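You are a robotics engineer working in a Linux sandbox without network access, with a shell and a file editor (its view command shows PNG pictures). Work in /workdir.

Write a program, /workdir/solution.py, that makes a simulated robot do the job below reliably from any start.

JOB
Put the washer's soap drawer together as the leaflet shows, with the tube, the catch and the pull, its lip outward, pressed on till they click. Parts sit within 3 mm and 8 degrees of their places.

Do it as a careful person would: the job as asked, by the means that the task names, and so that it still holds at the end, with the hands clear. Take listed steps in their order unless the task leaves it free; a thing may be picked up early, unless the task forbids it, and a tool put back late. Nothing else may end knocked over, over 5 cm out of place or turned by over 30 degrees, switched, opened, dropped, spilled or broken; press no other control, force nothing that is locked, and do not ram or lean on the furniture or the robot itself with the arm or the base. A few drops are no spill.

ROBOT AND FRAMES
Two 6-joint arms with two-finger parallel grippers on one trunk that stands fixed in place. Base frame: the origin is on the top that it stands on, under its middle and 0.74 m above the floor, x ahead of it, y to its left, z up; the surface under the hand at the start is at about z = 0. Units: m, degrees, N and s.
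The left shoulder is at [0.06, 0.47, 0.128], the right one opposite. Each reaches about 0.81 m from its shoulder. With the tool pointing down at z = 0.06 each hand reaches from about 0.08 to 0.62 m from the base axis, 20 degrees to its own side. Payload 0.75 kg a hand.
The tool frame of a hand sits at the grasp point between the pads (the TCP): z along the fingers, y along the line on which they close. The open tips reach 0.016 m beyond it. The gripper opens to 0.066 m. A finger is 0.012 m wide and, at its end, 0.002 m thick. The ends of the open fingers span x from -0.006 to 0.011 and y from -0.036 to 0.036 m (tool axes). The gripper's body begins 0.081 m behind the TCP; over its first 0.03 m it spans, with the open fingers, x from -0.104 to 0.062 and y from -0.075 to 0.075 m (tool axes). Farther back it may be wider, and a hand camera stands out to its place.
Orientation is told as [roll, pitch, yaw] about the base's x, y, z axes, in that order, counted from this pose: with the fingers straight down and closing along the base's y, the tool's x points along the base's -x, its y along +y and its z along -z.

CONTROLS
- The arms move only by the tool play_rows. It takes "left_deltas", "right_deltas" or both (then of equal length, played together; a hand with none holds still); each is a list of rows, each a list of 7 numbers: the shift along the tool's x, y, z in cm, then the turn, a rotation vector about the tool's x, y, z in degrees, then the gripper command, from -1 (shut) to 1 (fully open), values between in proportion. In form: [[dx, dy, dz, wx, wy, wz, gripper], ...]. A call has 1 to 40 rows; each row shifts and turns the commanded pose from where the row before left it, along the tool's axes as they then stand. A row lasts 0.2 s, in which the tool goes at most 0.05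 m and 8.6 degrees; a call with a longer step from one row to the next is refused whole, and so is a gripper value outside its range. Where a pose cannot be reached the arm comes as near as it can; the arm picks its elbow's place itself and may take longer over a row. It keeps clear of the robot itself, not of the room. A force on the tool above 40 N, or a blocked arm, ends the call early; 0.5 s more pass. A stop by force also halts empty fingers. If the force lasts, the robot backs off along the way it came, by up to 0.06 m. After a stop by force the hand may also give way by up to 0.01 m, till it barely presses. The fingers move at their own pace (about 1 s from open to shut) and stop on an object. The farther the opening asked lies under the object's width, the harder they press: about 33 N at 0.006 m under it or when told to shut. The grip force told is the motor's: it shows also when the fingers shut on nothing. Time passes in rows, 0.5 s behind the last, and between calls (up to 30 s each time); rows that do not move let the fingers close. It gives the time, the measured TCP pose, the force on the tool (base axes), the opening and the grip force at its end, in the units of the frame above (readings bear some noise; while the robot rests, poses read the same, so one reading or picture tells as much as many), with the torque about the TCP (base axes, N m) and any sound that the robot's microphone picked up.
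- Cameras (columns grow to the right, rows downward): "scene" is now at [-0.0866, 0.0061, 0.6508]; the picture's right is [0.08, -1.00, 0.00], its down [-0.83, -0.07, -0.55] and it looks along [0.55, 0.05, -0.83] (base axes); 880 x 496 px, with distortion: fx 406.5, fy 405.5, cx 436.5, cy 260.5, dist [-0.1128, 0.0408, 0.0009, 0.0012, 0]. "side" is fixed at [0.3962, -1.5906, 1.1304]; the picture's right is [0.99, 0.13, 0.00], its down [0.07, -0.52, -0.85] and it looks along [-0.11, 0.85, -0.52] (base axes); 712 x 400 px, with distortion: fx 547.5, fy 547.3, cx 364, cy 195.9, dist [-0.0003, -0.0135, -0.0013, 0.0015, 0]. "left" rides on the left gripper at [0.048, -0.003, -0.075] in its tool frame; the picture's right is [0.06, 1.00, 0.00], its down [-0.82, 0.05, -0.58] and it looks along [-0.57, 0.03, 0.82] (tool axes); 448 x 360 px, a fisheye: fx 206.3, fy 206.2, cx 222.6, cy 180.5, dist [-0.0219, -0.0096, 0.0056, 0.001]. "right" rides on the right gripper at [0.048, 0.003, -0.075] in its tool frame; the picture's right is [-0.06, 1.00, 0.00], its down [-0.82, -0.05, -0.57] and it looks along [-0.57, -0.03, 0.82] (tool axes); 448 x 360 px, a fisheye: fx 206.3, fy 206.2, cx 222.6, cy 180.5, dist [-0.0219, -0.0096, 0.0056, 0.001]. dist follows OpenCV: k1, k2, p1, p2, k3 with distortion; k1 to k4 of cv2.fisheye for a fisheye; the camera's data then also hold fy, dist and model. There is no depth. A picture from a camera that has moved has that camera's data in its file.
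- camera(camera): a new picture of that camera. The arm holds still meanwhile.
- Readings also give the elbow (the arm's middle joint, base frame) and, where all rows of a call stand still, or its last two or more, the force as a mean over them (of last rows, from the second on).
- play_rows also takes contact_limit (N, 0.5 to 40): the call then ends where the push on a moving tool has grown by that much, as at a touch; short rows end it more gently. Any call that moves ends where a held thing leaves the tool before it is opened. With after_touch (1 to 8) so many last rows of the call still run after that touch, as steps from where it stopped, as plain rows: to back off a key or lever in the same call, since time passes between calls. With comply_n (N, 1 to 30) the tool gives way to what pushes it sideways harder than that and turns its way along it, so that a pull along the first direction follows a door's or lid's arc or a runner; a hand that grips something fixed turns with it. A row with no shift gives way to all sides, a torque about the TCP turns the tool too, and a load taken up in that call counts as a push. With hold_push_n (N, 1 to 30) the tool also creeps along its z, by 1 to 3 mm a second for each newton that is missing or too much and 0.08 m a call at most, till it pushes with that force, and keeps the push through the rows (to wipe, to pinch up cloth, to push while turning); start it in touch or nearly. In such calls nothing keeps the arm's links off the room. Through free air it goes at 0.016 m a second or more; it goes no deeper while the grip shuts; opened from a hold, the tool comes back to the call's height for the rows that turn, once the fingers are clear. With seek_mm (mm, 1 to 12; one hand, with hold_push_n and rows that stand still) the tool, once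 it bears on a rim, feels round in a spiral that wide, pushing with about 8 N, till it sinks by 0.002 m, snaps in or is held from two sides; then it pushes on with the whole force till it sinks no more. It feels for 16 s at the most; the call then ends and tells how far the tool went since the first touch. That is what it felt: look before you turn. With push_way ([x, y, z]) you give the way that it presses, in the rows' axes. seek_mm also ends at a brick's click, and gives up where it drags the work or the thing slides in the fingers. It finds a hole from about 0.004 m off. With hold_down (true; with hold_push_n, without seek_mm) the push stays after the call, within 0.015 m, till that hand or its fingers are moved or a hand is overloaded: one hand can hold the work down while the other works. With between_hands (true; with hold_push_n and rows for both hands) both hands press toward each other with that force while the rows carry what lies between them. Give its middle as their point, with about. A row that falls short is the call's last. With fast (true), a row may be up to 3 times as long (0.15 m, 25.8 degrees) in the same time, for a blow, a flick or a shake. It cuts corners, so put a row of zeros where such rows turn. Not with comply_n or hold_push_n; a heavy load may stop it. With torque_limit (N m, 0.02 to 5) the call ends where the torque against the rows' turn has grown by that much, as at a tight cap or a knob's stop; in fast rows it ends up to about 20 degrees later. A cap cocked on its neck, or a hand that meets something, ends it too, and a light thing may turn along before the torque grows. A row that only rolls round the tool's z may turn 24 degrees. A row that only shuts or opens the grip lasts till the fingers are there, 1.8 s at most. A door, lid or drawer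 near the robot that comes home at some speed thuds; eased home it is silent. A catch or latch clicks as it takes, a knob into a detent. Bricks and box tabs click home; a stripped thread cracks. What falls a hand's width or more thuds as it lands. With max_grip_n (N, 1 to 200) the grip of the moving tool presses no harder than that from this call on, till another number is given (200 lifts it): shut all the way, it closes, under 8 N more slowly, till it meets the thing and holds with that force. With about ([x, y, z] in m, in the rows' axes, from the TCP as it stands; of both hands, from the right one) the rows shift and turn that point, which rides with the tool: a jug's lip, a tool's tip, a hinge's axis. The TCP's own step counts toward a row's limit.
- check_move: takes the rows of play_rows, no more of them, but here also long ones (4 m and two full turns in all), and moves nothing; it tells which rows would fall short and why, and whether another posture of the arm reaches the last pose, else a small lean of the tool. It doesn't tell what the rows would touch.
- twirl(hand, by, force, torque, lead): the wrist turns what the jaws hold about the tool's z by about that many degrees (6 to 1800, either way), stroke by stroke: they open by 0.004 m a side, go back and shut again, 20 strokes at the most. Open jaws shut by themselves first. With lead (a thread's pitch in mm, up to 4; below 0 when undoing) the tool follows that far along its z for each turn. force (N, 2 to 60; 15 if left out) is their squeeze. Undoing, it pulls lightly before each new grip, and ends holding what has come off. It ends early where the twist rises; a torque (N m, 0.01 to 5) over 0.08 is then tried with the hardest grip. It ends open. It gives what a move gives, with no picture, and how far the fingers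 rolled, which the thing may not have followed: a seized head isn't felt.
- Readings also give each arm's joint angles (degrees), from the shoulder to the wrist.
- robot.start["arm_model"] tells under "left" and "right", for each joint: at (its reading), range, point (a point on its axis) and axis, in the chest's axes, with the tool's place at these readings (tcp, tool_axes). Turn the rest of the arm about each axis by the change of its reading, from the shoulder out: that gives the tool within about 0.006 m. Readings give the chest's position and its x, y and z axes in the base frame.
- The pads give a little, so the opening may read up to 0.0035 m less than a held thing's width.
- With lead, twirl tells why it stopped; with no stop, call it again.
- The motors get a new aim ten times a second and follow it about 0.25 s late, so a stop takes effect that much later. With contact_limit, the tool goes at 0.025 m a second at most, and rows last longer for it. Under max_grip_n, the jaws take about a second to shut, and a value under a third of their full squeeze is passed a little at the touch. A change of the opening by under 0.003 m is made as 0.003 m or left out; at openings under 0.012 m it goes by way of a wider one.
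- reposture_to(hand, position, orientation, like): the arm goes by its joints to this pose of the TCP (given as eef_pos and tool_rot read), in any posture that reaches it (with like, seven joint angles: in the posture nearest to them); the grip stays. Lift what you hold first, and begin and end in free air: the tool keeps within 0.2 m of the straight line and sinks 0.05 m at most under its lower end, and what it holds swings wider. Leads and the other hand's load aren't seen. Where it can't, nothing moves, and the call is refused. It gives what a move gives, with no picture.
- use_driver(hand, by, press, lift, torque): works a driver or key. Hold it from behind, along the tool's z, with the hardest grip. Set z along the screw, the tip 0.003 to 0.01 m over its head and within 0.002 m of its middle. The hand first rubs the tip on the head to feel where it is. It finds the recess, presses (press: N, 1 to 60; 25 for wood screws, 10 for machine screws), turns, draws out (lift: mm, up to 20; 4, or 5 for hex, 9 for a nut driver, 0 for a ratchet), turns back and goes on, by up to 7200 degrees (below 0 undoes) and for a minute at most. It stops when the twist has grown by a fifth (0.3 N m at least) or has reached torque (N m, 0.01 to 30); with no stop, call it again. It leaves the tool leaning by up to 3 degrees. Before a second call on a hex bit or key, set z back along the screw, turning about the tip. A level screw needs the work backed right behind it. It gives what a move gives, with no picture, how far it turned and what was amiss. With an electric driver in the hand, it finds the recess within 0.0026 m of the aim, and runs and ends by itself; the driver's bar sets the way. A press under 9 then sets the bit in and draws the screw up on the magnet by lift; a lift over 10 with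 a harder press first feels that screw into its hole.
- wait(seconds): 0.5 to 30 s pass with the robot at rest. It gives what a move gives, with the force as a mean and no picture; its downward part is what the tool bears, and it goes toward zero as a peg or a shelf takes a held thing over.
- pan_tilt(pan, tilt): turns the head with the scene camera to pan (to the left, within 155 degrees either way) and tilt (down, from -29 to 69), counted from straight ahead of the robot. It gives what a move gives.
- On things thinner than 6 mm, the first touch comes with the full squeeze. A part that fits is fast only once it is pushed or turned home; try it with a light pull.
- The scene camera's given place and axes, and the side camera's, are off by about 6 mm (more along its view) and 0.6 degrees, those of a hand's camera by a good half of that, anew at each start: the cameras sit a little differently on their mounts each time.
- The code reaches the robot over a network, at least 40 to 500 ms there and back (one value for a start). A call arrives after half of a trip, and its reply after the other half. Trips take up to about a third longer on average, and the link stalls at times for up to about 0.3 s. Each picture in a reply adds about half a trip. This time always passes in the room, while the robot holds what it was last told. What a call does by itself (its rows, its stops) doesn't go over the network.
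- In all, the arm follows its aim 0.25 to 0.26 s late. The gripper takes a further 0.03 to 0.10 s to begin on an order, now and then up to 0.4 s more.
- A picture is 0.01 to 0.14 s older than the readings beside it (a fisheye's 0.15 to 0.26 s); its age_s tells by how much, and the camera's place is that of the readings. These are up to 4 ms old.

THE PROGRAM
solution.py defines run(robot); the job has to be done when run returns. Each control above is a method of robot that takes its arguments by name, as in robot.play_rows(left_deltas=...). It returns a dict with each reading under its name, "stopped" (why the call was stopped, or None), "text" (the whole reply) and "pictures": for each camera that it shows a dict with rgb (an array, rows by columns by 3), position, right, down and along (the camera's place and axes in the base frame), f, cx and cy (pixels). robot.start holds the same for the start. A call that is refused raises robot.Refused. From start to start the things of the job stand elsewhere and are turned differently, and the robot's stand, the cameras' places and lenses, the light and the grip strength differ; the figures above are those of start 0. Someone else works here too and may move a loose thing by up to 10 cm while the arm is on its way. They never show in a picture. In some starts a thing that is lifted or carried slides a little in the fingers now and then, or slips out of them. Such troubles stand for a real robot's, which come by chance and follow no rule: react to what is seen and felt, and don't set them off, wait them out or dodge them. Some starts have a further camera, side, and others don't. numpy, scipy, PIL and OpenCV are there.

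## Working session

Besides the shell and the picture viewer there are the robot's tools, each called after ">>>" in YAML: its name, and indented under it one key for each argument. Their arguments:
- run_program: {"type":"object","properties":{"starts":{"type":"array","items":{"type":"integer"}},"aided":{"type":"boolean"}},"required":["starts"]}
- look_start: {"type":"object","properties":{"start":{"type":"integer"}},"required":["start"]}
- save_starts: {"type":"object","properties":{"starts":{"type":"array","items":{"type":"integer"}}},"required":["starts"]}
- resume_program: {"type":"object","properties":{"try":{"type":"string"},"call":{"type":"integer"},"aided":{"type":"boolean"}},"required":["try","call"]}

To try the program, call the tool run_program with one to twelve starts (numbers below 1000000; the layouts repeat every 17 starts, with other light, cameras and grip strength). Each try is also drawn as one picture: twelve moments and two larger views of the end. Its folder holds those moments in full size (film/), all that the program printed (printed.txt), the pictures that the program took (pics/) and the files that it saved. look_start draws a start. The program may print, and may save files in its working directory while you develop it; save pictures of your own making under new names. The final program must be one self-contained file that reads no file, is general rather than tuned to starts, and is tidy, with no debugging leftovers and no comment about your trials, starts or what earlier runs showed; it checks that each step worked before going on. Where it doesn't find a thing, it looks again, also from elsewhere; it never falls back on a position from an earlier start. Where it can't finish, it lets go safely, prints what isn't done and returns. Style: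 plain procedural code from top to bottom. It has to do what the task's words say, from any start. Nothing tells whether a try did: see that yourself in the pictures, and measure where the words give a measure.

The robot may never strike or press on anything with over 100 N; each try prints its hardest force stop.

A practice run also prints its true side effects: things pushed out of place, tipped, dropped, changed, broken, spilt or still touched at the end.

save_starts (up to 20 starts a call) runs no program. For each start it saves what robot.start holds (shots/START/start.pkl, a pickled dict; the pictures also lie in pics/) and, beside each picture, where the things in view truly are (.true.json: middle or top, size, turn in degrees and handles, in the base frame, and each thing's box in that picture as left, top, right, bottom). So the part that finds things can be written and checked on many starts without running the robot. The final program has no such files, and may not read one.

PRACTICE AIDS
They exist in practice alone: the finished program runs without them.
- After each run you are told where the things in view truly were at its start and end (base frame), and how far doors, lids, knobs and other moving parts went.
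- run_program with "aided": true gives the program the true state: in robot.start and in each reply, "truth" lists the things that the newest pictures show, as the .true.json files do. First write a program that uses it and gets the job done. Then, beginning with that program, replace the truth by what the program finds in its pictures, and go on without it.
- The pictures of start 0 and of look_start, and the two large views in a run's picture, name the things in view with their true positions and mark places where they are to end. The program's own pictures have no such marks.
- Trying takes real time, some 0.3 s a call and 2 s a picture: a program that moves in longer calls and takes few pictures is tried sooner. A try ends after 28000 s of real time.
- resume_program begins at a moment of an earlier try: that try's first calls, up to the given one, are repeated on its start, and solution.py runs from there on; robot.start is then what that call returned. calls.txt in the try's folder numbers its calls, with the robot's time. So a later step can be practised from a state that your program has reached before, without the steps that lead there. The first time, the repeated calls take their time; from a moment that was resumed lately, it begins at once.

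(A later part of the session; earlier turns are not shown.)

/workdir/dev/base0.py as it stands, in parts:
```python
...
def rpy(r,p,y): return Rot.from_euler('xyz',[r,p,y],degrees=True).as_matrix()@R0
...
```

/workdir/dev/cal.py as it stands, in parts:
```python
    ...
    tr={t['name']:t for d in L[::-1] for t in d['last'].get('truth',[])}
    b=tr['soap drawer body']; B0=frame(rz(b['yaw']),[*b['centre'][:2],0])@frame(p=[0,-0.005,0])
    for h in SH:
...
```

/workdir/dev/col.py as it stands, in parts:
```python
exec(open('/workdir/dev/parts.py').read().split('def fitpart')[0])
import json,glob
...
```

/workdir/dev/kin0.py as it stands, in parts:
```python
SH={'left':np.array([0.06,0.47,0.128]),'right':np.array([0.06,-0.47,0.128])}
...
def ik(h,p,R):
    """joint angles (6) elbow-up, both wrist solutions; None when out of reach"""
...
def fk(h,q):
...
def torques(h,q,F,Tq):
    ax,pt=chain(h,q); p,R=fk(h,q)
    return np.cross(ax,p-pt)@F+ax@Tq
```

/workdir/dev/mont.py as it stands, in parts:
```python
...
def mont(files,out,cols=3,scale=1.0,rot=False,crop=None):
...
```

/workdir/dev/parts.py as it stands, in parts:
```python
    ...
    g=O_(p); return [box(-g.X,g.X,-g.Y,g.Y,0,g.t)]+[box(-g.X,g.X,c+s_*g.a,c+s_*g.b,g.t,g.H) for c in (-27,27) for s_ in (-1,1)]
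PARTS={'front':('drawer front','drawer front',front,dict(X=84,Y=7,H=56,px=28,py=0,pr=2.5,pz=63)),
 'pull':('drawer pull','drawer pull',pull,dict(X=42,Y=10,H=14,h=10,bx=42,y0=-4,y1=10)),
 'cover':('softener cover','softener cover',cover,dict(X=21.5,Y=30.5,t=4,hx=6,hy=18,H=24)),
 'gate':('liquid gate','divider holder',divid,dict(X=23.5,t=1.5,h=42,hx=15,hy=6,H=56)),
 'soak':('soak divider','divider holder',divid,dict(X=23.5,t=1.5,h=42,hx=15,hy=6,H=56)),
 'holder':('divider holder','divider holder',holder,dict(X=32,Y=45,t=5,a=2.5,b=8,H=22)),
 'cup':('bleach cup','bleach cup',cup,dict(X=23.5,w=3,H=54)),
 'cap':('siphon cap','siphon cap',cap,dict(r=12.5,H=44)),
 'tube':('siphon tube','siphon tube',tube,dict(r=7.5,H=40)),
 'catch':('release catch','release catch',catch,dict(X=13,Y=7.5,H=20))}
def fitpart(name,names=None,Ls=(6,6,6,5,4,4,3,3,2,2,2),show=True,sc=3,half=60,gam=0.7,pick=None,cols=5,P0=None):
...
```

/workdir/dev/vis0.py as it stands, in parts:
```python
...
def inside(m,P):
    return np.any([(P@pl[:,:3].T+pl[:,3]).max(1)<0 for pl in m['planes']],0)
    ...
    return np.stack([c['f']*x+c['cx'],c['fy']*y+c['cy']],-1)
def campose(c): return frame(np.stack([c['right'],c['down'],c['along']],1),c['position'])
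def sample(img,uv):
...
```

View /workdir/pics/m.png

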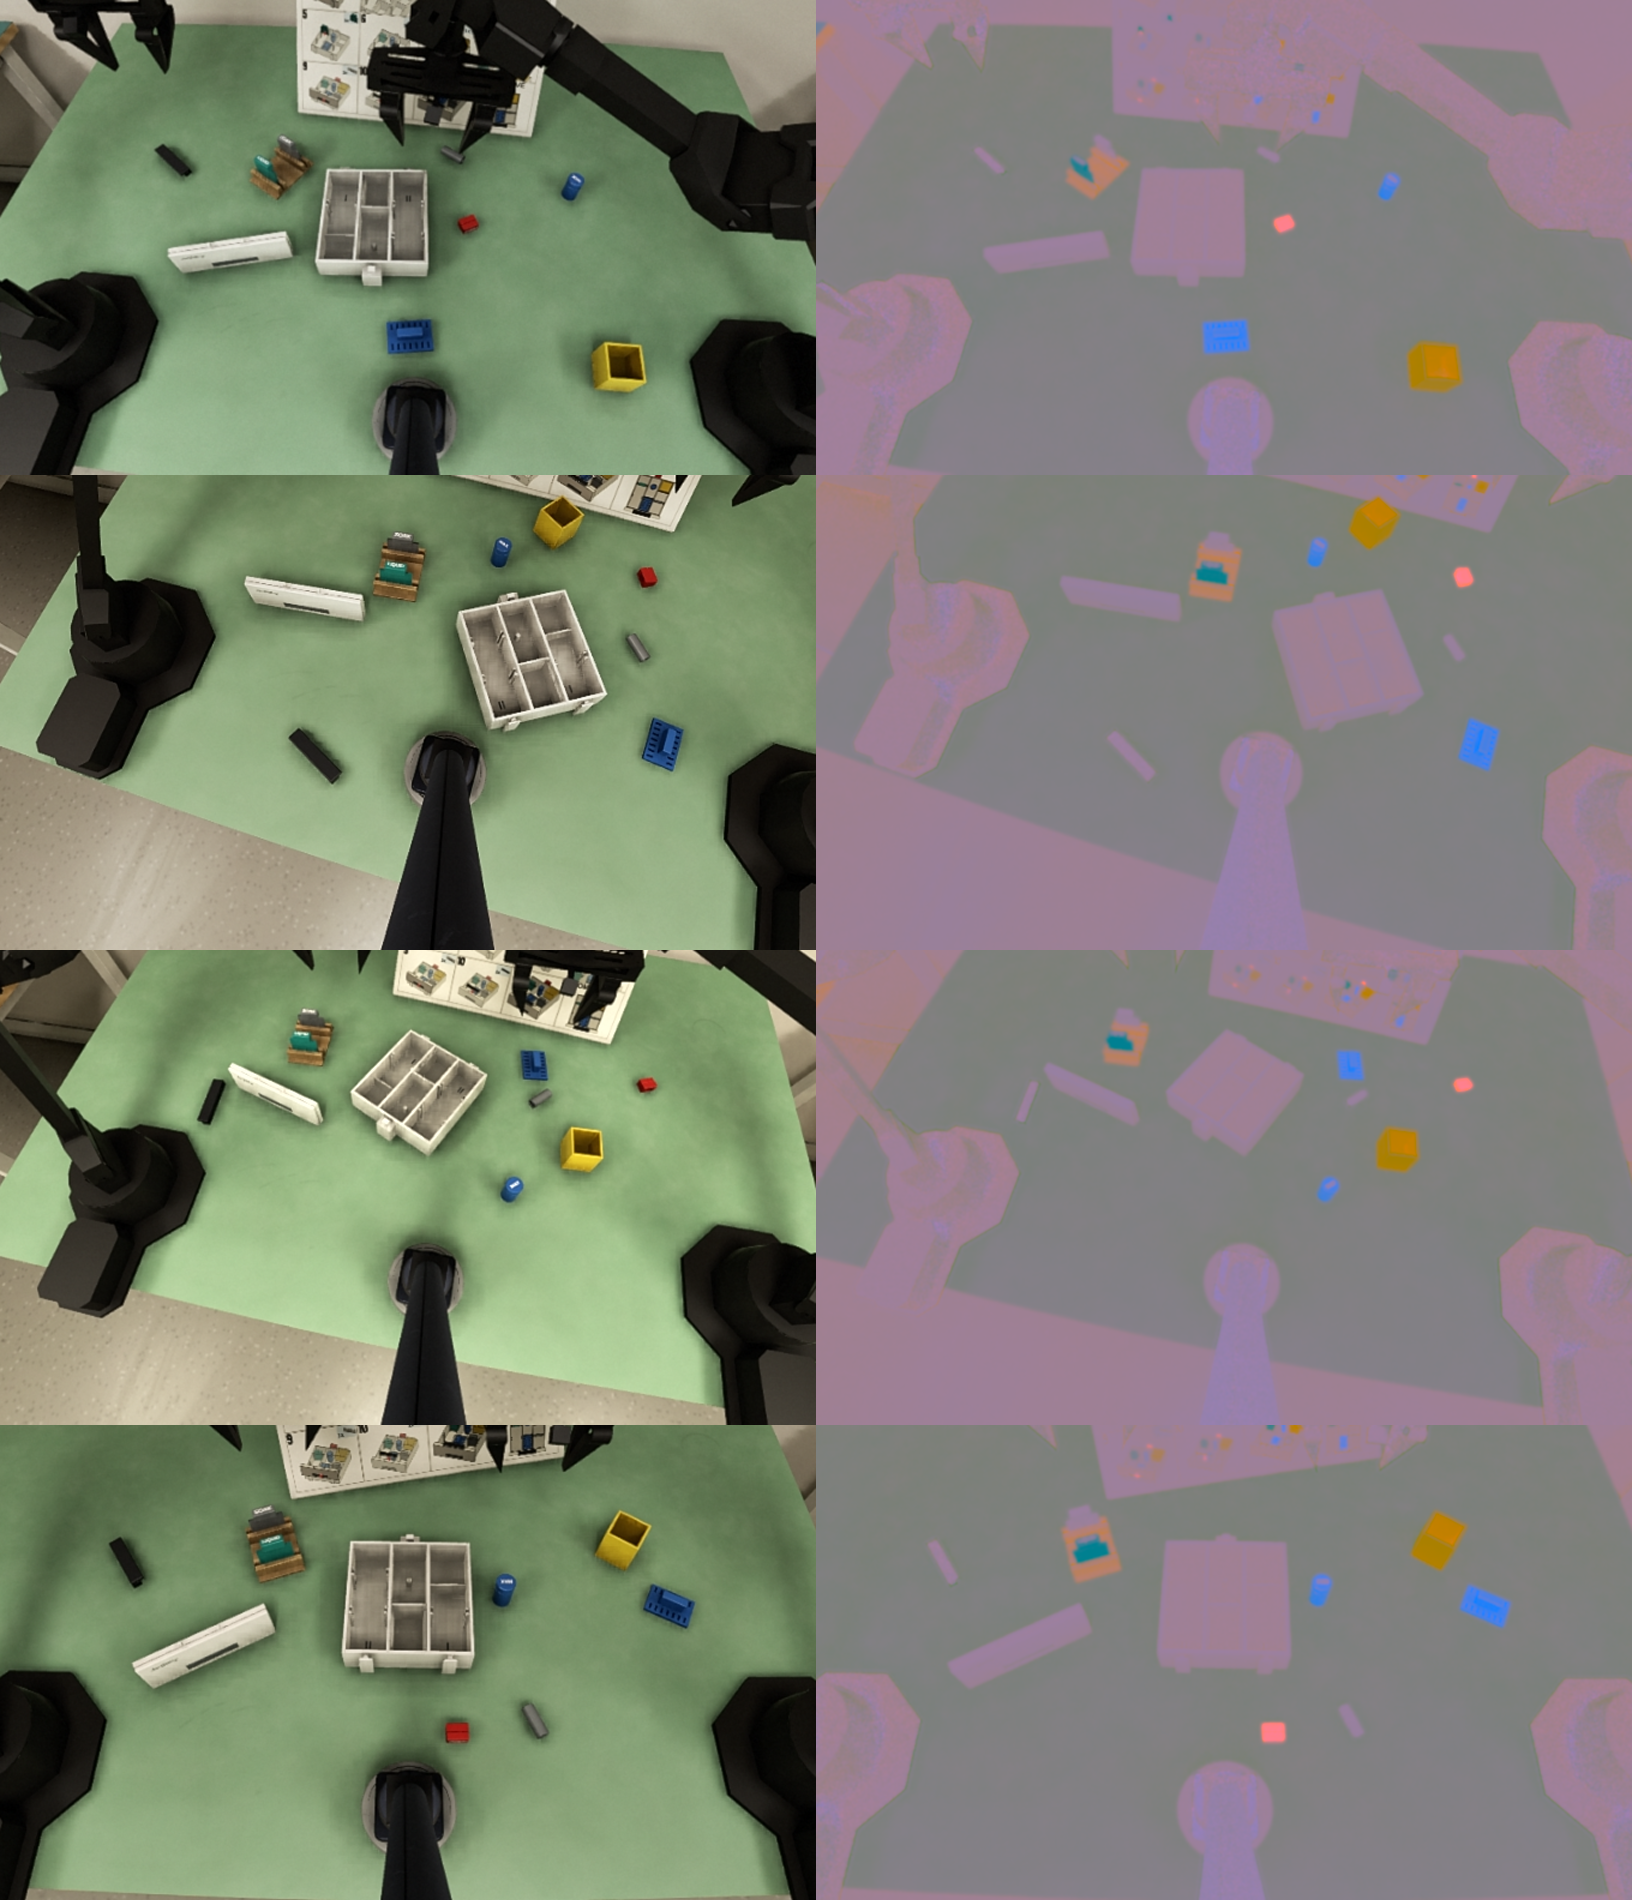

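```bash
mkdir -p /workdir/src && cd /workdir/src && cat > a_geometry.py <<'E'
"""Assembles the washer's soap drawer in the order of its leaflet.

The head camera finds the parts, the hand cameras measure them by fitting their shapes to the
pictures, and every part is looked at again once it is in its place.
Lengths are in metres, except in the shape tables (millimetres). Poses are 4 x 4 matrices.
"""
from types import SimpleNamespace

import cv2
import numpy as np
from scipy.optimize import least_squares
from scipy.spatial import ConvexHull
from scipy.spatial.transform import Rotation

MM = 0.001
DEG = np.pi / 180
HANDS = ('left', 'right')
UP = np.array([0.0, 0.0, 1.0])


# ---------------------------------------------------------------- poses

def shift(x=0.0, y=0.0, z=0.0):
    pose = np.eye(4)
    pose[:3, 3] = x, y, z
    return pose


def twist(change):
    """The pose with this shift (first three numbers) and rotation vector (last three)."""
    pose = shift(*change[:3])
    pose[:3, :3] = cv2.Rodrigues(np.array(change[3:], float))[0]
    return pose


def untwist(pose):
    return np.r_[pose[:3, 3], Rotation.from_matrix(pose[:3, :3]).as_rotvec()]


def turn(axis, degrees):
    change = np.zeros(6)
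    change[3 + 'xyz'.index(axis)] = degrees * DEG
    return twist(change)


def inv(pose):
    back = np.eye(4)
    back[:3, :3] = pose[:3, :3].T
    back[:3, 3] = -pose[:3, :3].T @ pose[:3, 3]
    return back


def apply(pose, points):
    return np.asarray(points) @ pose[:3, :3].T + pose[:3, 3]


def place_of(pose):
    return shift(*pose[:3, 3])


def rotation_of(pose):
    return inv(place_of(pose)) @ pose


def spun(pose, degrees):
    """The pose turned about the vertical through its own origin."""
    return place_of(pose) @ turn('z', degrees) @ rotation_of(pose)


def heading(pose):
    return np.arctan2(pose[1, 0], pose[0, 0]) / DEG


def between(start, end, share):
    spin = untwist(inv(start) @ end)[3:] * share
    return shift(*((end - start)[:3, 3] * share)) @ start @ twist([0, 0, 0, *spin])


def gap(a, b):
    """Distance and angle (degrees) between two poses."""
    change = untwist(inv(a) @ b)
    return np.linalg.norm(change[:3]), np.linalg.norm(change[3:]) / DEG


def unit(vectors):
    return vectors / (np.linalg.norm(vectors, axis=-1, keepdims=True) + 1e-12)


E
cat > b_shapes.py <<'E'
# ---------------------------------------------------------------- shapes

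def box(x0, x1, y0, y1, z0, z1):
    return np.array([[x, y, z] for x in (x0, x1) for y in (y0, y1) for z in (z0, z1)]) * MM


def slab(half_x, half_y, z0, z1):
    return box(-half_x, half_x, -half_y, half_y, z0, z1)


def post(x, y, radius, z0, z1, sides=24):
    angles = np.arange(sides) * 2 * np.pi / sides
    return np.array([[x + radius * np.cos(a), y + radius * np.sin(a), z] for z in (z0, z1) for a in angles]) * MM


def walls(half_x, half_y, height):
    x, y = half_x - 3, half_y - 3
    return [box(-half_x, -x, -half_y, half_y, 0, height), box(x, half_x, -half_y, half_y, 0, height),
            box(-x, x, -half_y, -y, 0, height), box(-x, x, y, half_y, 0, height), slab(x, y, 0, 3)]


def mirrored(solids, axis):
    flip = np.where(np.arange(3) == 'xyz'.index(axis), -1, 1)
    return solids + [solid * flip for solid in solids]


def distance_to(shape, points):
    """How far each point is outside the shape; a lower bound near corners, negative inside."""
    return np.min([(points @ faces[:, :3].T + faces[:, 3]).max(1) for faces in shape.faces], 0)


def make_shape(solids, step=1.5):
    """A union of convex solids, with points along its edges and the two faces that meet at each."""
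    shape = SimpleNamespace(solids=solids, faces=[], wires=[], step=step * MM)
    rows = []
    for corners in solids:
        hull = ConvexHull(corners)
        faces = hull.equations
        shape.faces.append(faces[np.unique(faces.round(5) + 0.0, axis=0, return_index=True)[1]])
        wire = [corners]
        for i, neighbours in enumerate(hull.neighbors):
            for k, j in enumerate(neighbours):
                if j > i and faces[i, :3] @ faces[j, :3] < 0.9995:
                    a, b = corners[np.delete(hull.simplices[i], k)]
                    count = max(1, round(np.linalg.norm(b - a) / shape.step))
                    points = a + np.outer((np.arange(count) + 0.5) / count, b - a)
                    wire.append(points)
                    rows += [[p, (b - a) / count, faces[i, :3], faces[j, :3]] for p in points]
        shape.wires.append(np.vstack(wire))
    point, along, one, other = np.array(rows).transpose(1, 0, 2)
    cosine = (one * other).sum(1, keepdims=True)
    off_one, off_other = unit(other - cosine * one), unit(one - cosine * other)
    probes = (one - off_one, other - off_other, one + other, 2 * off_one - one / 2, 2 * off_other - other / 2)
    real = np.all([distance_to(shape, point + 0.2 * MM * probe) > 0 for probe in probes], 0)
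    shape.point, shape.along = point[real], along[real]
    shape.normal = np.stack([one, other], 1)[real]
    shape.inward = -np.stack([off_one, off_other], 1)[real]
    shape.corners = np.vstack(solids)
    shape.middle = (shape.corners.min(0) + shape.corners.max(0)) / 2
    return shape


def blocks_sight(shape, eye, points, depth=1.0):
    """Whether the shape cuts the rays from the eye through the points, up to depth times their length."""
    blocked = np.zeros(len(points), bool)
    for faces in shape.faces:
        slope = (points - eye) @ faces[:, :3].T
        share = -(faces[:, :3] @ eye + faces[:, 3]) / np.where(np.abs(slope) < 1e-12, 1e-12, slope)
        enter = np.where(slope < 0, share, 0).max(1).clip(0)
        blocked |= enter < np.where(slope >= 0, share, depth).min(1).clip(None, depth)
    return blocked


# The body's y points to its rear; the front's and the pull's y point away from their show side.
BODY = (walls(78.1, 80, 44)
        + mirrored([box(22.7, 25.7, -77, 77, 0, 44), box(48.3, 52.1, -84.5, -80, 0, 40),
                    box(42.2, 58.2, -87, -84.5, 0, 40)], 'x')
        + [box(-22.7, 22.7, -13.6, -11.6, 0, 42), box(25.7, 75.1, 25.6, 27.6, 0, 27),
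           box(-13, 13, 80, 96.3, 0, 34), box(-4.4, 4.4, 85.5, 91.5, 34, 44)])
DIVIDER = [slab(23.5, 1.7, 0, 42), slab(14.9, 5.7, 42, 55.5)]
SHAPES = dict(
    body=make_shape(BODY, 3),
    tube=make_shape([post(0, 0, 7.5, 0, 39.7)]),
    cap=make_shape([post(0, 0, 12.4, 0, 43.6, 32)]),
    cover=make_shape([slab(21.5, 30.5, 0, 4.2), slab(5.7, 16.7, 4.2, 23)]),
    gate=make_shape(DIVIDER),
    divider=make_shape(DIVIDER),
    cup=make_shape(walls(23.5, 23.5, 53.7), 2),
    catch=make_shape([slab(12.9, 7.3, 0, 19.7)]),
    front=make_shape([slab(84.2, 6.9, 0, 56)] + mirrored([post(28, 0, 2.5, 56, 63, 12)], 'x'), 3),
    pull=make_shape([box(-42, 42, -6.7, 6.7, 0, 8), box(-42, 42, -12.6, 6.7, 8, 13.5)], 2),
    holder=make_shape([slab(32, 45, 0, 5)] + mirrored([box(-32, 32, 19, 24.5, 5, 22),
                                                       box(-32, 32, 29.5, 35, 5, 22)], 'y'), 3),
    leaflet=make_shape([np.vstack([box(-210, 210, 0, 6, 0, 1), box(-210, 210, 134, 190, 264, 265),
                                   box(-210, 210, 189, 190, 0, 1)])], 10),
)
COLOURS = dict(body='plain', tube='plain', cap='blue', cover='blue', gate='teal', divider='plain', cup='yellow',
               catch='red', front='plain', pull='plain', holder='any', leaflet='any')

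# One finger in the tool's frame, shut; its tip is at z = 16 and its middle at x = FINGER_X.
FINGER_X = 3.0
FINGER = [np.array([[FINGER_X + side * x, y, z] for side in (-1, 1) for x, y, z in
                    ((4.83, 0.18, 16), (4.83, 2.0, 16), (28.8, 6.76, -53), (19.2, 31.1, -53))]) * MM,
          box(12, 34, 7, 33, -62, -44), box(-30, 22, 3, 45, -85, -53)]
FINGERS = {side: make_shape([solid * [1, side, 1] for solid in FINGER], 3) for side in (-1, 1)}
PALM = make_shape([box(-30, 30, -75, 75, -112, -81), box(-104, -30, -25, 25, -140, -81),
                   box(30, 64, -16, 16, -112, -66), box(-45, 45, -35, 35, -230, -112)], 10)


E
cat > c_vision.py <<'E'
# ---------------------------------------------------------------- pictures

# Log red/green and log blue/green ratios, counted from those of a colourless thing.
MAT_TINT = np.array([-0.20, -0.20])
TINTS = dict(blue=(-0.65, 0.6), teal=(-1.15, -0.07), yellow=(0.22, -1.27), red=(1.4, -0.1))


def picture_pose(picture):
    pose = shift(*picture['position'])
    pose[:3, :3] = Rotation.from_matrix(np.c_[picture['right'], picture['down'], picture['along']]).as_matrix()
    return pose


def make_view(picture, pose):
    """A picture with its camera's pose, its colours measured against the mat, and a mask of usable pixels."""
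    rgb = picture['rgb'].astype(np.float32)
    logs = np.log(cv2.GaussianBlur(rgb, (0, 0), 0.9) + 10)
    tint = logs[..., [0, 2]] - logs[..., 1:2]
    greenish = ((tint < -0.09) & (tint > -0.5)).all(2)
    mat = np.median(tint[greenish], 0) if greenish.sum() > 1500 else np.array([-0.19, -0.29])
    rows, columns = np.indices(rgb.shape[:2])
    free = np.zeros(rgb.shape[:2], np.uint8)
    free[4:-4, 4:-4] = 1
    if picture['model'] == 'fisheye':
        free[np.hypot(columns - picture['cx'], rows - picture['cy']) > 212] = 0
    return SimpleNamespace(lens=picture, pose=pose, free=free, rgb=cv2.GaussianBlur(rgb, (0, 0), 0.6),
                           tint=(tint - mat + MAT_TINT).astype(np.float32), maps={})


def colour_map(view, colour):
    """How surely each pixel has this colour, from 0 to 1; 'any' is whatever isn't mat."""
    if colour not in view.maps:
        if colour == 'any':
            sure = np.linalg.norm(view.tint - MAT_TINT, axis=2) / 0.14 - 0.5
        elif colour == 'plain':
            sure = 1.5 - np.linalg.norm(view.tint, axis=2) / 0.14
        else:
            a, b = unit(np.array(TINTS[colour]))
            sure = (view.tint @ [a, b] - 1.6 * np.abs(view.tint @ [-b, a])) / (0.3 * np.hypot(*TINTS[colour]))
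        view.maps[colour] = sure.clip(0, 1).astype(np.float32)
    return view.maps[colour]


def project(view, points):
    x, y, z = np.moveaxis(apply(inv(view.pose), points), -1, 0)
    lens, k = view.lens, view.lens['dist']
    if lens['model'] == 'fisheye':
        radius = np.hypot(x, y) + 1e-12
        angle = np.arctan2(radius, z)
        gain = angle * np.polyval([k[3], k[2], k[1], k[0], 1], angle ** 2) / radius
        u, v = x * gain, y * gain
    else:
        x, y = x / z.clip(MM), y / z.clip(MM)
        square = x * x + y * y
        gain = np.polyval([k[4], k[1], k[0], 1], square)
        u = x * gain + 2 * k[2] * x * y + k[3] * (square + 2 * x * x)
        v = y * gain + 2 * k[3] * x * y + k[2] * (square + 2 * y * y)
    return np.stack([lens['f'] * u + lens['cx'], lens['fy'] * v + lens['cy']], -1)


def sample(image, pixels, smooth=cv2.INTER_LINEAR):
    flat = pixels.reshape(-1, 2).astype(np.float32)
    table = np.resize(flat, (len(flat) // 1000 + 1, 1000, 2))
    values = cv2.remap(image, table, None, smooth).reshape(table.size // 2, -1)
    return values[:len(flat)].reshape(pixels.shape[:-1] + image.shape[2:])


def silhouette(view, shape, pose, margin=0):
    mask = np.zeros_like(view.free)
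    for wire in shape.wires:
        pixels = project(view, apply(pose, wire)).clip(-3000, 3000).round().astype(np.int32)
        cv2.fillConvexPoly(mask, cv2.convexHull(pixels), 1)
    return cv2.dilate(mask, cv2.getStructuringElement(cv2.MORPH_ELLIPSE, (2 * margin + 1,) * 2))


def without(view, things, margin=3):
    """The same view with these (shape, pose) pairs masked out."""
    free = view.free.copy()
    for shape, pose in things:
        free[silhouette(view, shape, pose, margin) > 0] = 0
    return SimpleNamespace(**{**vars(view), 'free': free})


def seen_edges(view, shape, pose, kind, screens=()):
    """Visible edge points with their picture normals, which point off the face that shows.

    kind is 'outline' (against the background), 'rim' (of high top faces) or 'all'.
    """
    eye = (inv(pose) @ view.pose)[:3, 3]
    facing = ((eye - shape.point)[:, None] * shape.normal).sum(2) > 0
    contour = facing[:, 0] != facing[:, 1]
    crease = facing.all(1) & ((shape.normal[:, 0] * shape.normal[:, 1]).sum(1) < 0.8)
    face = np.where(contour, facing[:, 1], shape.normal[:, 1, 2] > shape.normal[:, 0, 2]).astype(int)
    index = np.arange(len(face))
    keep = contour if kind == 'outline' else contour | crease
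    if kind == 'rim':
        keep = keep & (shape.normal[index, face, 2] > 0.9) & (shape.point[:, 2] > 39 * MM)
    index = index[keep]
    inward = shape.inward[index, face[index]]
    if kind == 'outline':
        hidden = blocks_sight(shape, eye, shape.point[index] + 0.7 * MM * unit(shape.normal[index].sum(1)), 9.0)
    else:
        hidden = blocks_sight(shape, eye, shape.point[index] + 0.2 * MM * shape.normal[index].sum(1))
    points = apply(pose, shape.point[index])
    for screen, screen_pose in screens:
        hidden |= blocks_sight(screen, (inv(screen_pose) @ view.pose)[:3, 3], apply(inv(screen_pose), points), 0.99)
    index, inward, points = index[~hidden], inward[~hidden], points[~hidden]
    pixels = project(view, points)
    along = project(view, points + shape.along[index] @ pose[:3, :3].T) - pixels
    normal = unit(along[:, ::-1] * [-1, 1])
    normal *= -np.sign(((project(view, points + 0.1 * MM * inward @ pose[:3, :3].T) - pixels) * normal).sum(1))[:, None]
    return SimpleNamespace(point=points, pixel=pixels, normal=normal, length=np.linalg.norm(along, axis=1),
                           contour=contour[index], free=sample(view.free, pixels, cv2.INTER_NEAREST) > 0)


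def edge_offsets(image, edges, reach, sign=0):
    """Offset and strength of the best edge within reach pixels; sign 1 wants a brighter inside, -1 a darker."""
    steps = np.arange(-reach - 1, reach + 1.01, 0.5)
    line = edges.pixel[:, None] + steps[:, None] * edges.normal[:, None]
    aside = (edges.normal[:, ::-1] * [-1.2, 1.2])[:, None]
    profile = np.atleast_3d(sum(sample(image, line + k * aside, cv2.INTER_CUBIC) for k in (-1, 0, 1)) / 3)
    drop = profile[:, :-2] - profile[:, 2:]
    slope = np.where(sign * drop.sum(2) < 0, 0, np.linalg.norm(drop, axis=2))
    before, here, after, steps = slope[:, :-2], slope[:, 1:-1], slope[:, 2:], steps[2:-2]
    peaks = np.where((here >= before) & (here > after), here * np.exp(-(steps / reach) ** 2), 0)
    best = np.arange(len(peaks)), peaks.argmax(1)
    bend = np.minimum(before[best] - 2 * here[best] + after[best], -1e-6)
    offset = steps[best[1]] + (0.25 * (before[best] - after[best]) / bend).clip(-0.5, 0.5)
    return offset, np.where(peaks[best] > 0, here[best], 0)


def pixel_rates(view, points):
    """Pixels per metre of each point's motion along the three axes."""
    pixels = project(view, points)
    return np.stack([project(view, points + 1e-5 * axis) - pixels for axis in np.eye(3)], 1) * 1e5


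def solve_change(rates, offsets, weights, reach, doubt, so_far):
    """A robust least-squares step, held back by the doubt about each of its six numbers."""
    change, prior = np.zeros(6), 1 / np.square(doubt)
    for _ in range(5):
        trust = weights / (1 + ((offsets - rates @ change) / max(reach / 3, 0.5)) ** 2) ** 2
        change = np.linalg.solve((rates.T * trust) @ rates + np.diag(prior), (rates.T * trust) @ offsets - prior * so_far)
    return change


def fit_shape(views, name, pose, doubt, reaches, anchor=None, screens=(), coarse=0):
    """Moves the shape onto its edges in the views; the first `coarse` rounds go by its colour alone.

    doubt is in mm and degrees along the anchor's axes. Returns the pose and the share of edges found.
    """
    shape = SHAPES[name]
    anchor = shift(*apply(pose, shape.middle)) if anchor is None else anchor
    doubt = np.array(doubt) * np.repeat([MM, DEG], 3)
    total, start, found = np.zeros(6), pose, 0.0
    for number, reach in enumerate(reaches):
        rows = []
        for view in views:
            if number < coarse:
                kind, image, sign = 'outline', colour_map(view, COLOURS[name]) * 60, 1
            elif name == 'body':
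                kind, image, sign = 'rim', view.rgb[..., [0, 2]].mean(2), 1
            else:
                kind, image, sign = 'all', view.rgb, 0
            edges = seen_edges(view, shape, pose, kind, screens)
            if edges.free.sum() < 8:
                continue
            offset, strength = edge_offsets(image, edges, reach, sign)
            rate = (pixel_rates(view, edges.point) * edges.normal[:, None]).sum(2) @ anchor[:3, :3]
            length = edges.length * edges.free * np.where(edges.contour | (kind == 'rim'), 1, 0.4)
            rows.append(np.c_[rate, np.cross(apply(inv(anchor), edges.point), rate), offset, strength, length])
        if not rows:
            return pose, 0.0
        rows = np.vstack(rows)
        rates, (offset, strength, length) = rows[:, :6], rows[:, 6:].T
        change = solve_change(rates, offset, 0.6 * length * (strength / 14).clip(0, 1) ** 2, reach, doubt, total)
        total += change
        pose = anchor @ twist(total) @ inv(anchor) @ start
        found = np.average((np.abs(offset - rates @ change) < 0.9) & (strength > 4), weights=length + 1e-9)
    return pose, found


def outline_match(view, name, pose, moves, screens=()):
    """For each shift of the pose, how well the outline parts the thing's colour from its surroundings."""
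    edges = seen_edges(view, SHAPES[name], pose, 'outline', screens)
    if len(edges.point) < 6:
        return np.zeros(len(moves))
    some = slice(None, None, max(1, len(edges.point) // 60))
    pixels = edges.pixel[some] + np.einsum('ma,nak->mnk', moves, pixel_rates(view, edges.point[some]))
    step = edges.normal[some] * np.clip(np.sqrt(edges.length.sum()) / 6, 1.5, 4)
    own = colour_map(view, COLOURS[name])
    contrast = (sample(own, pixels - step) - 0.75 * sample(own, pixels + step)
                - 0.25 * sample(colour_map(view, 'any'), pixels + step))
    weight = edges.length[some] * sample(view.free, pixels, cv2.INTER_NEAREST)
    return (contrast * weight).sum(1) / (0.7 * weight.sum(1) + 0.3 * edges.length[some].sum())


def grid(span, step):
    """Level shifts of up to span either way."""
    ticks = np.arange(-round(span / step), round(span / step) + 1) * step
    return np.array([[x, y, 0] for x in ticks for y in ticks])


def search(view, name, poses, moves, screens=()):
    """The best match among the poses under any of the shifts, as (score, pose)."""
    best = (-1.0, poses[0])
    for pose in poses:
        scores = outline_match(view, name, pose, moves, screens)
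        if scores.max() > best[0]:
            best = (scores.max(), shift(*moves[scores.argmax()]) @ pose)
    return best


E
cd /workdir; cat > dev/lib.py <<'E'
import glob,pickle,json,sys,time
for _f in sorted(glob.glob('/workdir/src/[a-y]_*.py')): exec(compile(open(_f).read(),_f,'exec'))
sys.path.insert(0,'/workdir/dev'); from mont import mont
np.set_printoptions(precision=2,suppress=True,linewidth=200)
TN=dict(body='soap drawer body',tube='siphon tube',cap='siphon cap',cover='softener cover',gate='liquid gate',divider='soak divider',cup='bleach cup',catch='release catch',front='drawer front',pull='drawer pull',holder='divider holder',leaflet='soap drawer leaflet')
def true_pose(n,t):
    T=shift(*t['centre'])@turn('z',t['yaw'])@(turn('x',90) if t['tilt']>45 else np.eye(4))@shift(*-SHAPES[n].middle)
    return T
def overlay(view,items,sc=2,crop=None,gam=0.7,text='',kind='all'):
    im=cv2.resize((255*(view.lens['rgb'][:,:,::-1]/255.)**gam).astype(np.uint8),None,fx=sc,fy=sc,interpolation=cv2.INTER_CUBIC)
    cs,_=cv2.findContours(cv2.resize(view.free,None,fx=sc,fy=sc,interpolation=cv2.INTER_NEAREST),cv2.RETR_LIST,cv2.CHAIN_APPROX_NONE); cv2.drawContours(im,cs,-1,(0,200,200),1)
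    for sh,T in items:
        sh=SHAPES[sh] if isinstance(sh,str) else sh
        e=seen_edges(view,sh,T,'rim' if sh is SHAPES['body'] and kind=='all' else kind)
        for u,s_ in zip(e.pixel[e.free],e.contour[e.free]): cv2.circle(im,tuple(((u+.5)*sc*16-8).astype(int)),12,(0,0,255) if s_ else (255,0,255),-1,cv2.LINE_AA,4)
    if crop: im=im[int(crop[1]*sc):int(crop[3]*sc),int(crop[0]*sc):int(crop[2]*sc)]
    if view.lens['model']=='fisheye': im=im[::-1,::-1].copy()
    cv2.putText(im,text,(3,14),0,0.5,(0,255,255),1); return im
E
cat > dev/t.py <<'E'
exec(open('dev/lib.py').read())
P,X,V=pickle.load(open('dev/fing.pkl','rb')); ims=[]
for v in [V[i] for i in (0,2,3,4,5,7,8,9)]:
    x=X[v['g']]+[0.003,0,0,0,0,0]; M=shift(*x[:3])@place_of(v['N'])@twist([0,0,0,*x[3:]])@rotation_of(v['N'])
    w=make_view(v['c'],M); w=without(w,[(FINGERS[s],shift(y=s*v['w']/2000)) for s in (-1,1)]+[(PALM,np.eye(4))]*0,2)
    ims.append(overlay(w,[],1,gam=0.5))
for k in (0,5,6,10):
    st=pickle.load(open(f'shots/{k}/start.pkl','rb')); c=st['pictures']['scene']; w=make_view(c,picture_pose(c))
    T={t['name']:t for t in json.load(open(glob.glob(f'shots/{k}/pics/*scene*.true.json')[0]))['things']}
    ims.append(overlay(w,[(n,true_pose(n,T[TN[n]])) for n in TN if TN[n] in T],1,crop=(220,0,668,360)))
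mont(ims,'pics/m.png',4)
E
time python dev/t.py
```

```text
real	0m2.049s
user	0m1.700s
sys	0m0.327s
```

View /workdir/pics/m.png

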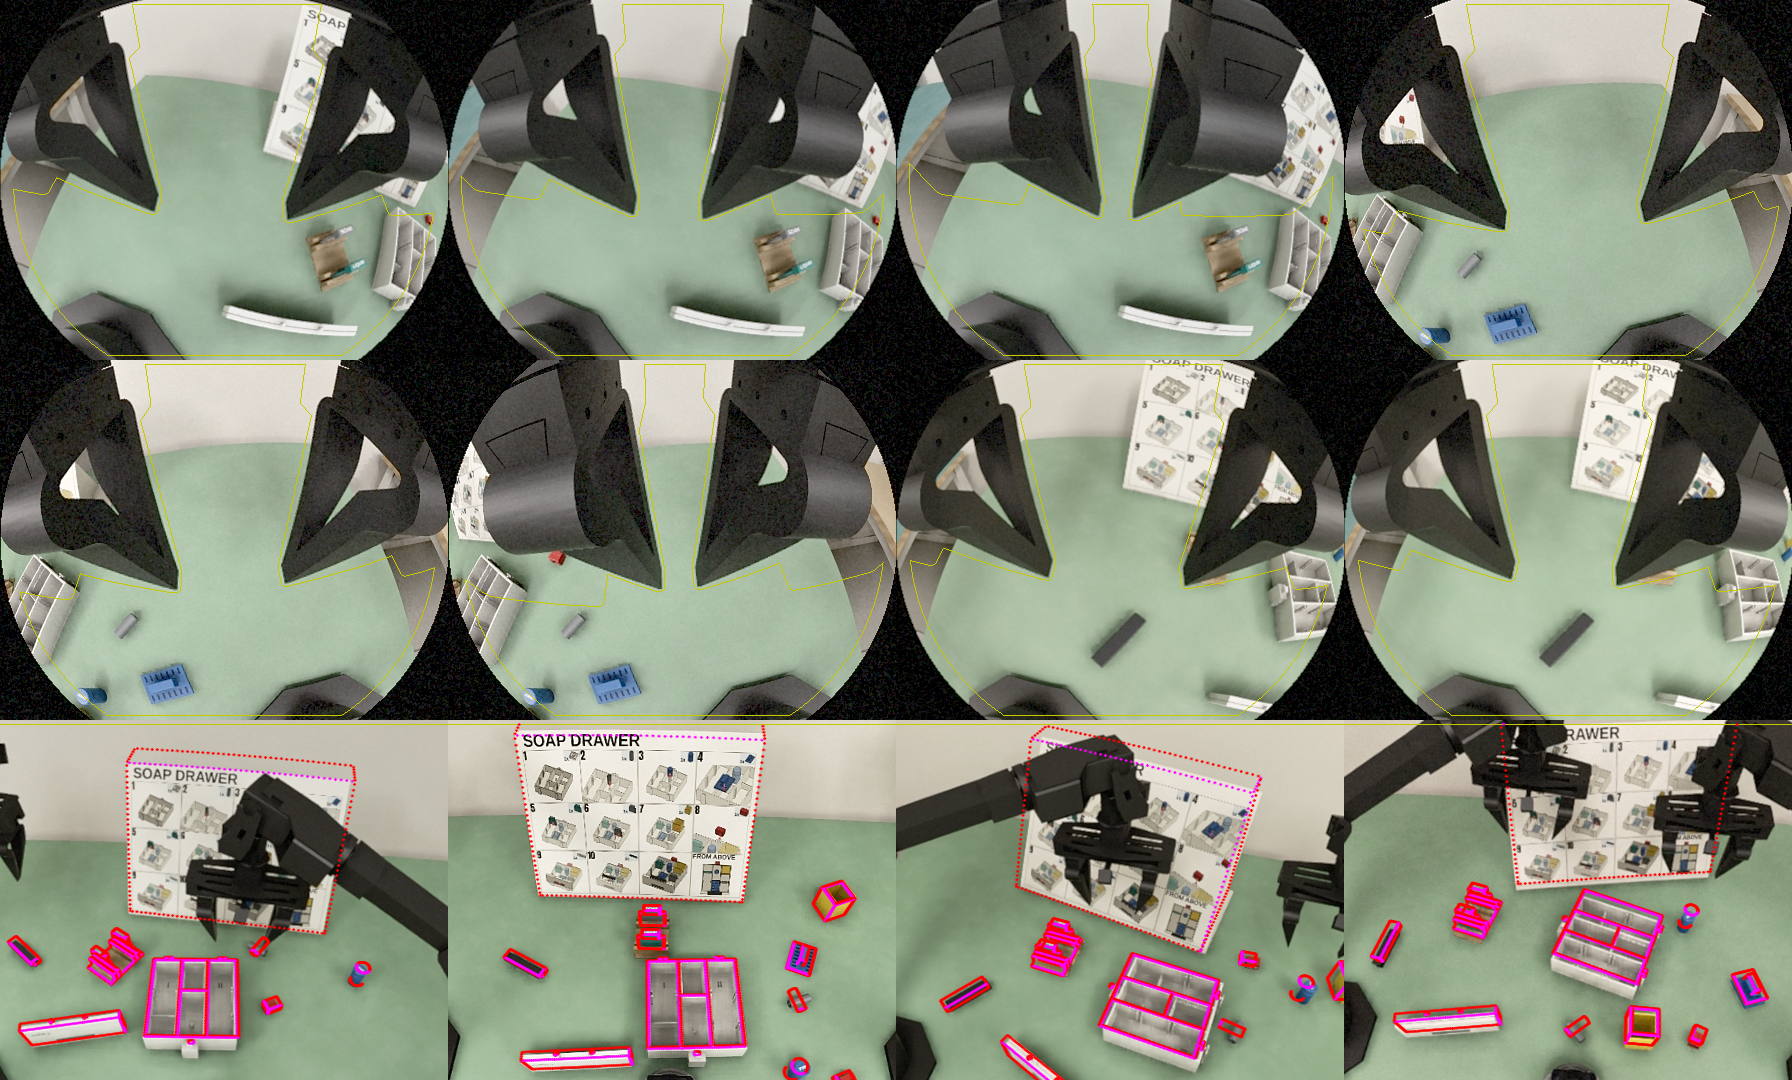

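```bash
cd /workdir; sed -i 's|2 \* off_one - one / 2, 2 \* off_other - other / 2|2 * off_one - one / 5, 2 * off_other - other / 5|; s|box(12, 34, 7, 33, -62, -44)|box(14, 31, 7, 33, -62, -46)|' src/b_shapes.py
sed -i "s|turn('z',t\['yaw'\])@|turn('z',t['yaw']+90*(n=='tube'))@|" dev/lib.py
cat > dev/t.py <<'E'
exec(open('dev/base0.py').read()); exec(open('dev/kin0.py').read())
np.set_printoptions(precision=2,suppress=True,linewidth=220,floatmode='fixed',sign=' ')
for k in (0,4,9,13):
    st=pickle.load(open(f'shots/{k}/start.pkl','rb')); m=st['arm_model']['left']
    print(k,st['chest position'],str(m)[:330], st['head pan, tilt'])
O=pickle.load(open('runs/006_start8/id.pkl','rb')); h='right'
k=[i for i,o in enumerate(O) if o['tag']=='over'][0]
for o in O[k:]: print(o['tag'].ljust(8),(o['p']*1000).round(1).tolist(),o['F'],'tau',torques(h,o['q'],o['F'],o['Tq']),'lag',o['cmd']-o['q'])
O=pickle.load(open('runs/008_start8/id.pkl','rb'))
o=O[5]; p,R=fk(o['h'],o['goal']); print(ik(o['h'],p-[0,0,0.001],R)-o['goal'])
for h in SH:
  for P in ([0.25,0,0.06],[0.25,0.3*(1 if h=='left' else -1),0.03]): print(h,ik(h,np.array(P)-[0,0,0.001],rpy(0,0,0))-ik(h,np.array(P),rpy(0,0,0)))
for r in ('008_start8','008_start3'):
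  O=pickle.load(open(f'runs/{r}/id.pkl','rb')); O=[o for o in O if o['tag'].startswith('slow')]
  for i in range(0,48,12): print(r,O[i]['h'],np.mean([o['cmd']-o['q'] for o in O[i:i+12]],0),np.std([o['cmd']-o['q'] for o in O[i:i+12]],0))
E
python dev/t.py
```

```text
0 [-0.0, -0.0, 0.1279] {'at': [24.45, -12.37, 0.0, 91.04, -0.11, 102.39, 24.36], 'range': [[-175.0, 175.0], [-104.0, 70.0], [0.0, 0.0], [2.0, 178.0], [-175.0, 175.0], [-105.0, 126.0], [-175.0, 175.0]], 'point': [[0.06, 0.47, -0.048], [0.06, 0.47, 0.0], [0.06, 0.47, 0.0], [0.0544, 0.4725, 0.3058], [0.2329, 0.3914, 0.3451], [0.3222, 0.3508, 0.3648], [0. [4.7, 56.6]
4 [0.0, 0.0001, 0.128] {'at': [54.32, 28.96, 0.0, 50.33, 0.08, 102.13, 53.81], 'range': [[-175.0, 175.0], [-104.0, 70.0], [0.0, 0.0], [2.0, 178.0], [-175.0, 175.0], [-105.0, 126.0], [-175.0, 175.0]], 'point': [[0.06, 0.47, -0.048], [0.06, 0.47, 0.0], [0.06, 0.47, 0.0], [0.1751, 0.3097, 0.2337], [0.2897, 0.1501, 0.2709], [0.3471, 0.0703, 0.2894], [0.34 [16.3, 68.7]
9 [-0.0, 0.0002, 0.1281] {'at': [54.33, 29.0, 0.0, 50.22, 0.09, 102.12, 53.91], 'range': [[-175.0, 175.0], [-104.0, 70.0], [0.0, 0.0], [2.0, 178.0], [-175.0, 175.0], [-105.0, 126.0], [-175.0, 175.0]], 'point': [[0.06, 0.47, -0.048], [0.06, 0.47, 0.0], [0.06, 0.47, 0.0], [0.1752, 0.3095, 0.2335], [0.2897, 0.1499, 0.2709], [0.347, 0.0701, 0.2896], [0.3454 [17.3, 66.3]
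13 [-0.0002, -0.0001, 0.128] {'at': [51.38, 14.4, 0.0, 68.17, 0.08, 98.62, 51.01], 'range': [[-175.0, 175.0], [-104.0, 70.0], [0.0, 0.0], [2.0, 178.0], [-175.0, 175.0], [-105.0, 126.0], [-175.0, 175.0]], 'point': [[0.06, 0.47, -0.048], [0.06, 0.47, 0.0], [0.06, 0.47, 0.0], [0.1426, 0.3666, 0.2758], [0.2664, 0.2117, 0.3016], [0.3283, 0.1342, 0.3146], [0.3268 [0.8, 62.8]
over     [361.7, -357.5, 97.0] [2.6, 1.4, 0.3] tau [ 0.10 -0.13 -0.99  0.11 -0.53  0.03] lag [ 0.12 -0.87  0.40 -0.78  0.17  0.76]
over     [361.1, -358.0, 53.7] [0.0, 0.1, 1.4] tau [ 0.01 -0.40 -0.31  0.04  0.04  0.02] lag [ 0.11  0.60  0.08 -0.74  0.12  0.74]
touch 2  [362.1, -357.6, 16.0] [-0.5, 0.0, 0.7] tau [ 0.07 -0.19  0.01  0.04  0.07 -0.01] lag [ 0.04  3.56  1.64 -0.68 -4.80  0.60]
still    [362.0, -357.6, 16.0] [1.8, -0.3, 0.3] tau [-0.28 -0.30 -0.73 -0.14 -0.35 -0.01] lag [ 0.03  3.58  1.62 -0.68 -4.79  0.59]
still    [361.9, -357.7, 15.9] [1.5, 0.6, 0.7] tau [ 0.06 -0.43 -0.83 -0.03 -0.35 -0.05] lag [ 0.04  3.58  1.58 -0.68 -4.77  0.60]
up       [356.6, -359.4, 70.3] [-0.5, 0.4, -2.4] tau [ 0.13  0.77  0.72  0.10  0.05  0.04] lag [ 0.25  2.33  1.67 -1.04 -4.71  0.99]
re       [366.9, -358.9, 61.1] [0.1, -0.6, 1.7] tau [-0.18 -0.48 -0.33 -0.10  0.08 -0.02] lag [ 0.23  0.98  1.29  0.00 -0.77  0.03]
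touch 5  [365.6, -358.6, 16.2] [-2.0, -0.5, 0.5] tau [ 0.07  0.03  0.67  0.04  0.37  0.00] lag [ 0.04  3.56  1.68  0.14 -4.04 -0.15]
still    [365.5, -358.6, 16.2] [0.3, -0.3, -0.2] tau [-0.12  0.02 -0.06 -0.05 -0.06 -0.01] lag [ 0.04  3.58  1.66  0.14 -4.04 -0.16]
still    [365.4, -358.6, 16.2] [1.1, -0.9, 0.1] tau [-0.39 -0.09 -0.29 -0.19 -0.12 -0.01] lag [-0.03  3.59  1.64  0.28 -4.03 -0.32]
up       [360.6, -359.7, 69.7] [0.0, -0.4, -1.4] tau [-0.07  0.44  0.39 -0.09  0.01 -0.05] lag [-0.14  2.13  1.79  0.24 -3.82 -0.36]
re       [364.6, -357.0, 58.7] [-0.3, -0.5, 0.5] tau [-0.13 -0.09  0.08 -0.09  0.12  0.01] lag [-0.16  0.91  0.83 -0.11 -0.34 -0.09]
touch 3  [364.9, -357.1, 16.2] [-1.0, 0.8, 0.4] tau [ 0.36 -0.06  0.17  0.17  0.13  0.00] lag [-0.12  3.43  1.88 -0.13 -4.41 -0.03]
push 5   [365.2, -357.0, 16.1] [-1.9, -0.1, 10.1] tau [ 0.15 -2.92 -1.39  0.09  0.49  0.03] lag [-0.12  3.47  1.79 -0.13 -4.16 -0.03]
still    [365.2, -357.0, 16.1] [-0.9, -0.8, 7.9] tau [-0.18 -2.30 -1.19  0.01  0.34  0.04] lag [-0.12  3.47  1.79 -0.13 -4.16 -0.03]
push 15  [365.2, -357.0, 16.1] [-5.0, -0.8, 15.7] tau [ 0.29 -4.24 -1.24  0.17  1.24  0.03] lag [-0.12  3.52  1.71 -0.13 -4.03 -0.03]
still    [365.2, -357.0, 16.1] [-6.0, -1.8, 15.1] tau [ 0.10 -3.92 -0.61  0.09  1.48  0.03] lag [-0.12  3.52  1.71 -0.13 -4.03 -0.03]
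push 30  [365.0, -356.4, 16.2] [-0.4, 1.1, 0.0] tau [ 0.38 -0.02 -0.02  0.18 -0.02  0.00] lag [-0.23  3.63  1.57 -0.13 -3.80 -0.05]
still    [365.0, -356.5, 16.2] [-0.4, 0.5, 0.1] tau [ 0.16 -0.02  0.05  0.10  0.03  0.04] lag [-0.22  3.64  1.56 -0.13 -3.80 -0.03]
up       [361.1, -357.8, 69.1] [-0.2, -0.5, -1.0] tau [-0.14  0.32  0.37 -0.04  0.05  0.01] lag [-0.24  1.99  1.83 -0.12 -3.52 -0.08]
[ 0.00  0.02  0.16  0.00 -0.18  0.00]
left [ 0.00  0.06  0.09  0.00 -0.15  0.00]
left [ 0.00  0.16  0.08 -0.00 -0.24 -0.00]
right [ 0.00  0.06  0.09  0.00 -0.15  0.00]
right [ 0.00  0.16  0.08 -0.00 -0.24 -0.00]
008_start8 right [ 0.15  0.18  0.83  0.61 -0.30  0.09] [ 0.06  0.07  0.21  0.16  0.17  0.12]
008_start8 right [ 0.13  0.52  0.42  0.55  0.01 -0.00] [ 0.06  0.13  0.16  0.07  0.16  0.11]
008_start8 left [ 0.28  0.11  0.99  0.50 -0.52  0.04] [ 0.08  0.08  0.12  0.08  0.09  0.12]
008_start8 left [ 0.19  0.46  0.71  0.59 -0.33 -0.04] [ 0.05  0.17  0.14  0.10  0.16  0.09]
008_start3 right [ 0.20  0.02  0.63  0.61 -0.24  0.30] [ 0.06  0.13  0.21  0.14  0.20  0.17]
008_start3 right [ 0.22  0.26  0.47  0.54 -0.04  0.22] [ 0.06  0.09  0.14  0.07  0.14  0.13]
008_start3 left [ 0.24  0.35  0.50  0.49 -0.21  0.14] [ 0.06  0.11  0.15  0.09  0.16  0.09]
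008_start3 left [ 0.18  0.70  0.36  0.59 -0.02  0.10] [ 0.09  0.12  0.16  0.12  0.22  0.12]
```

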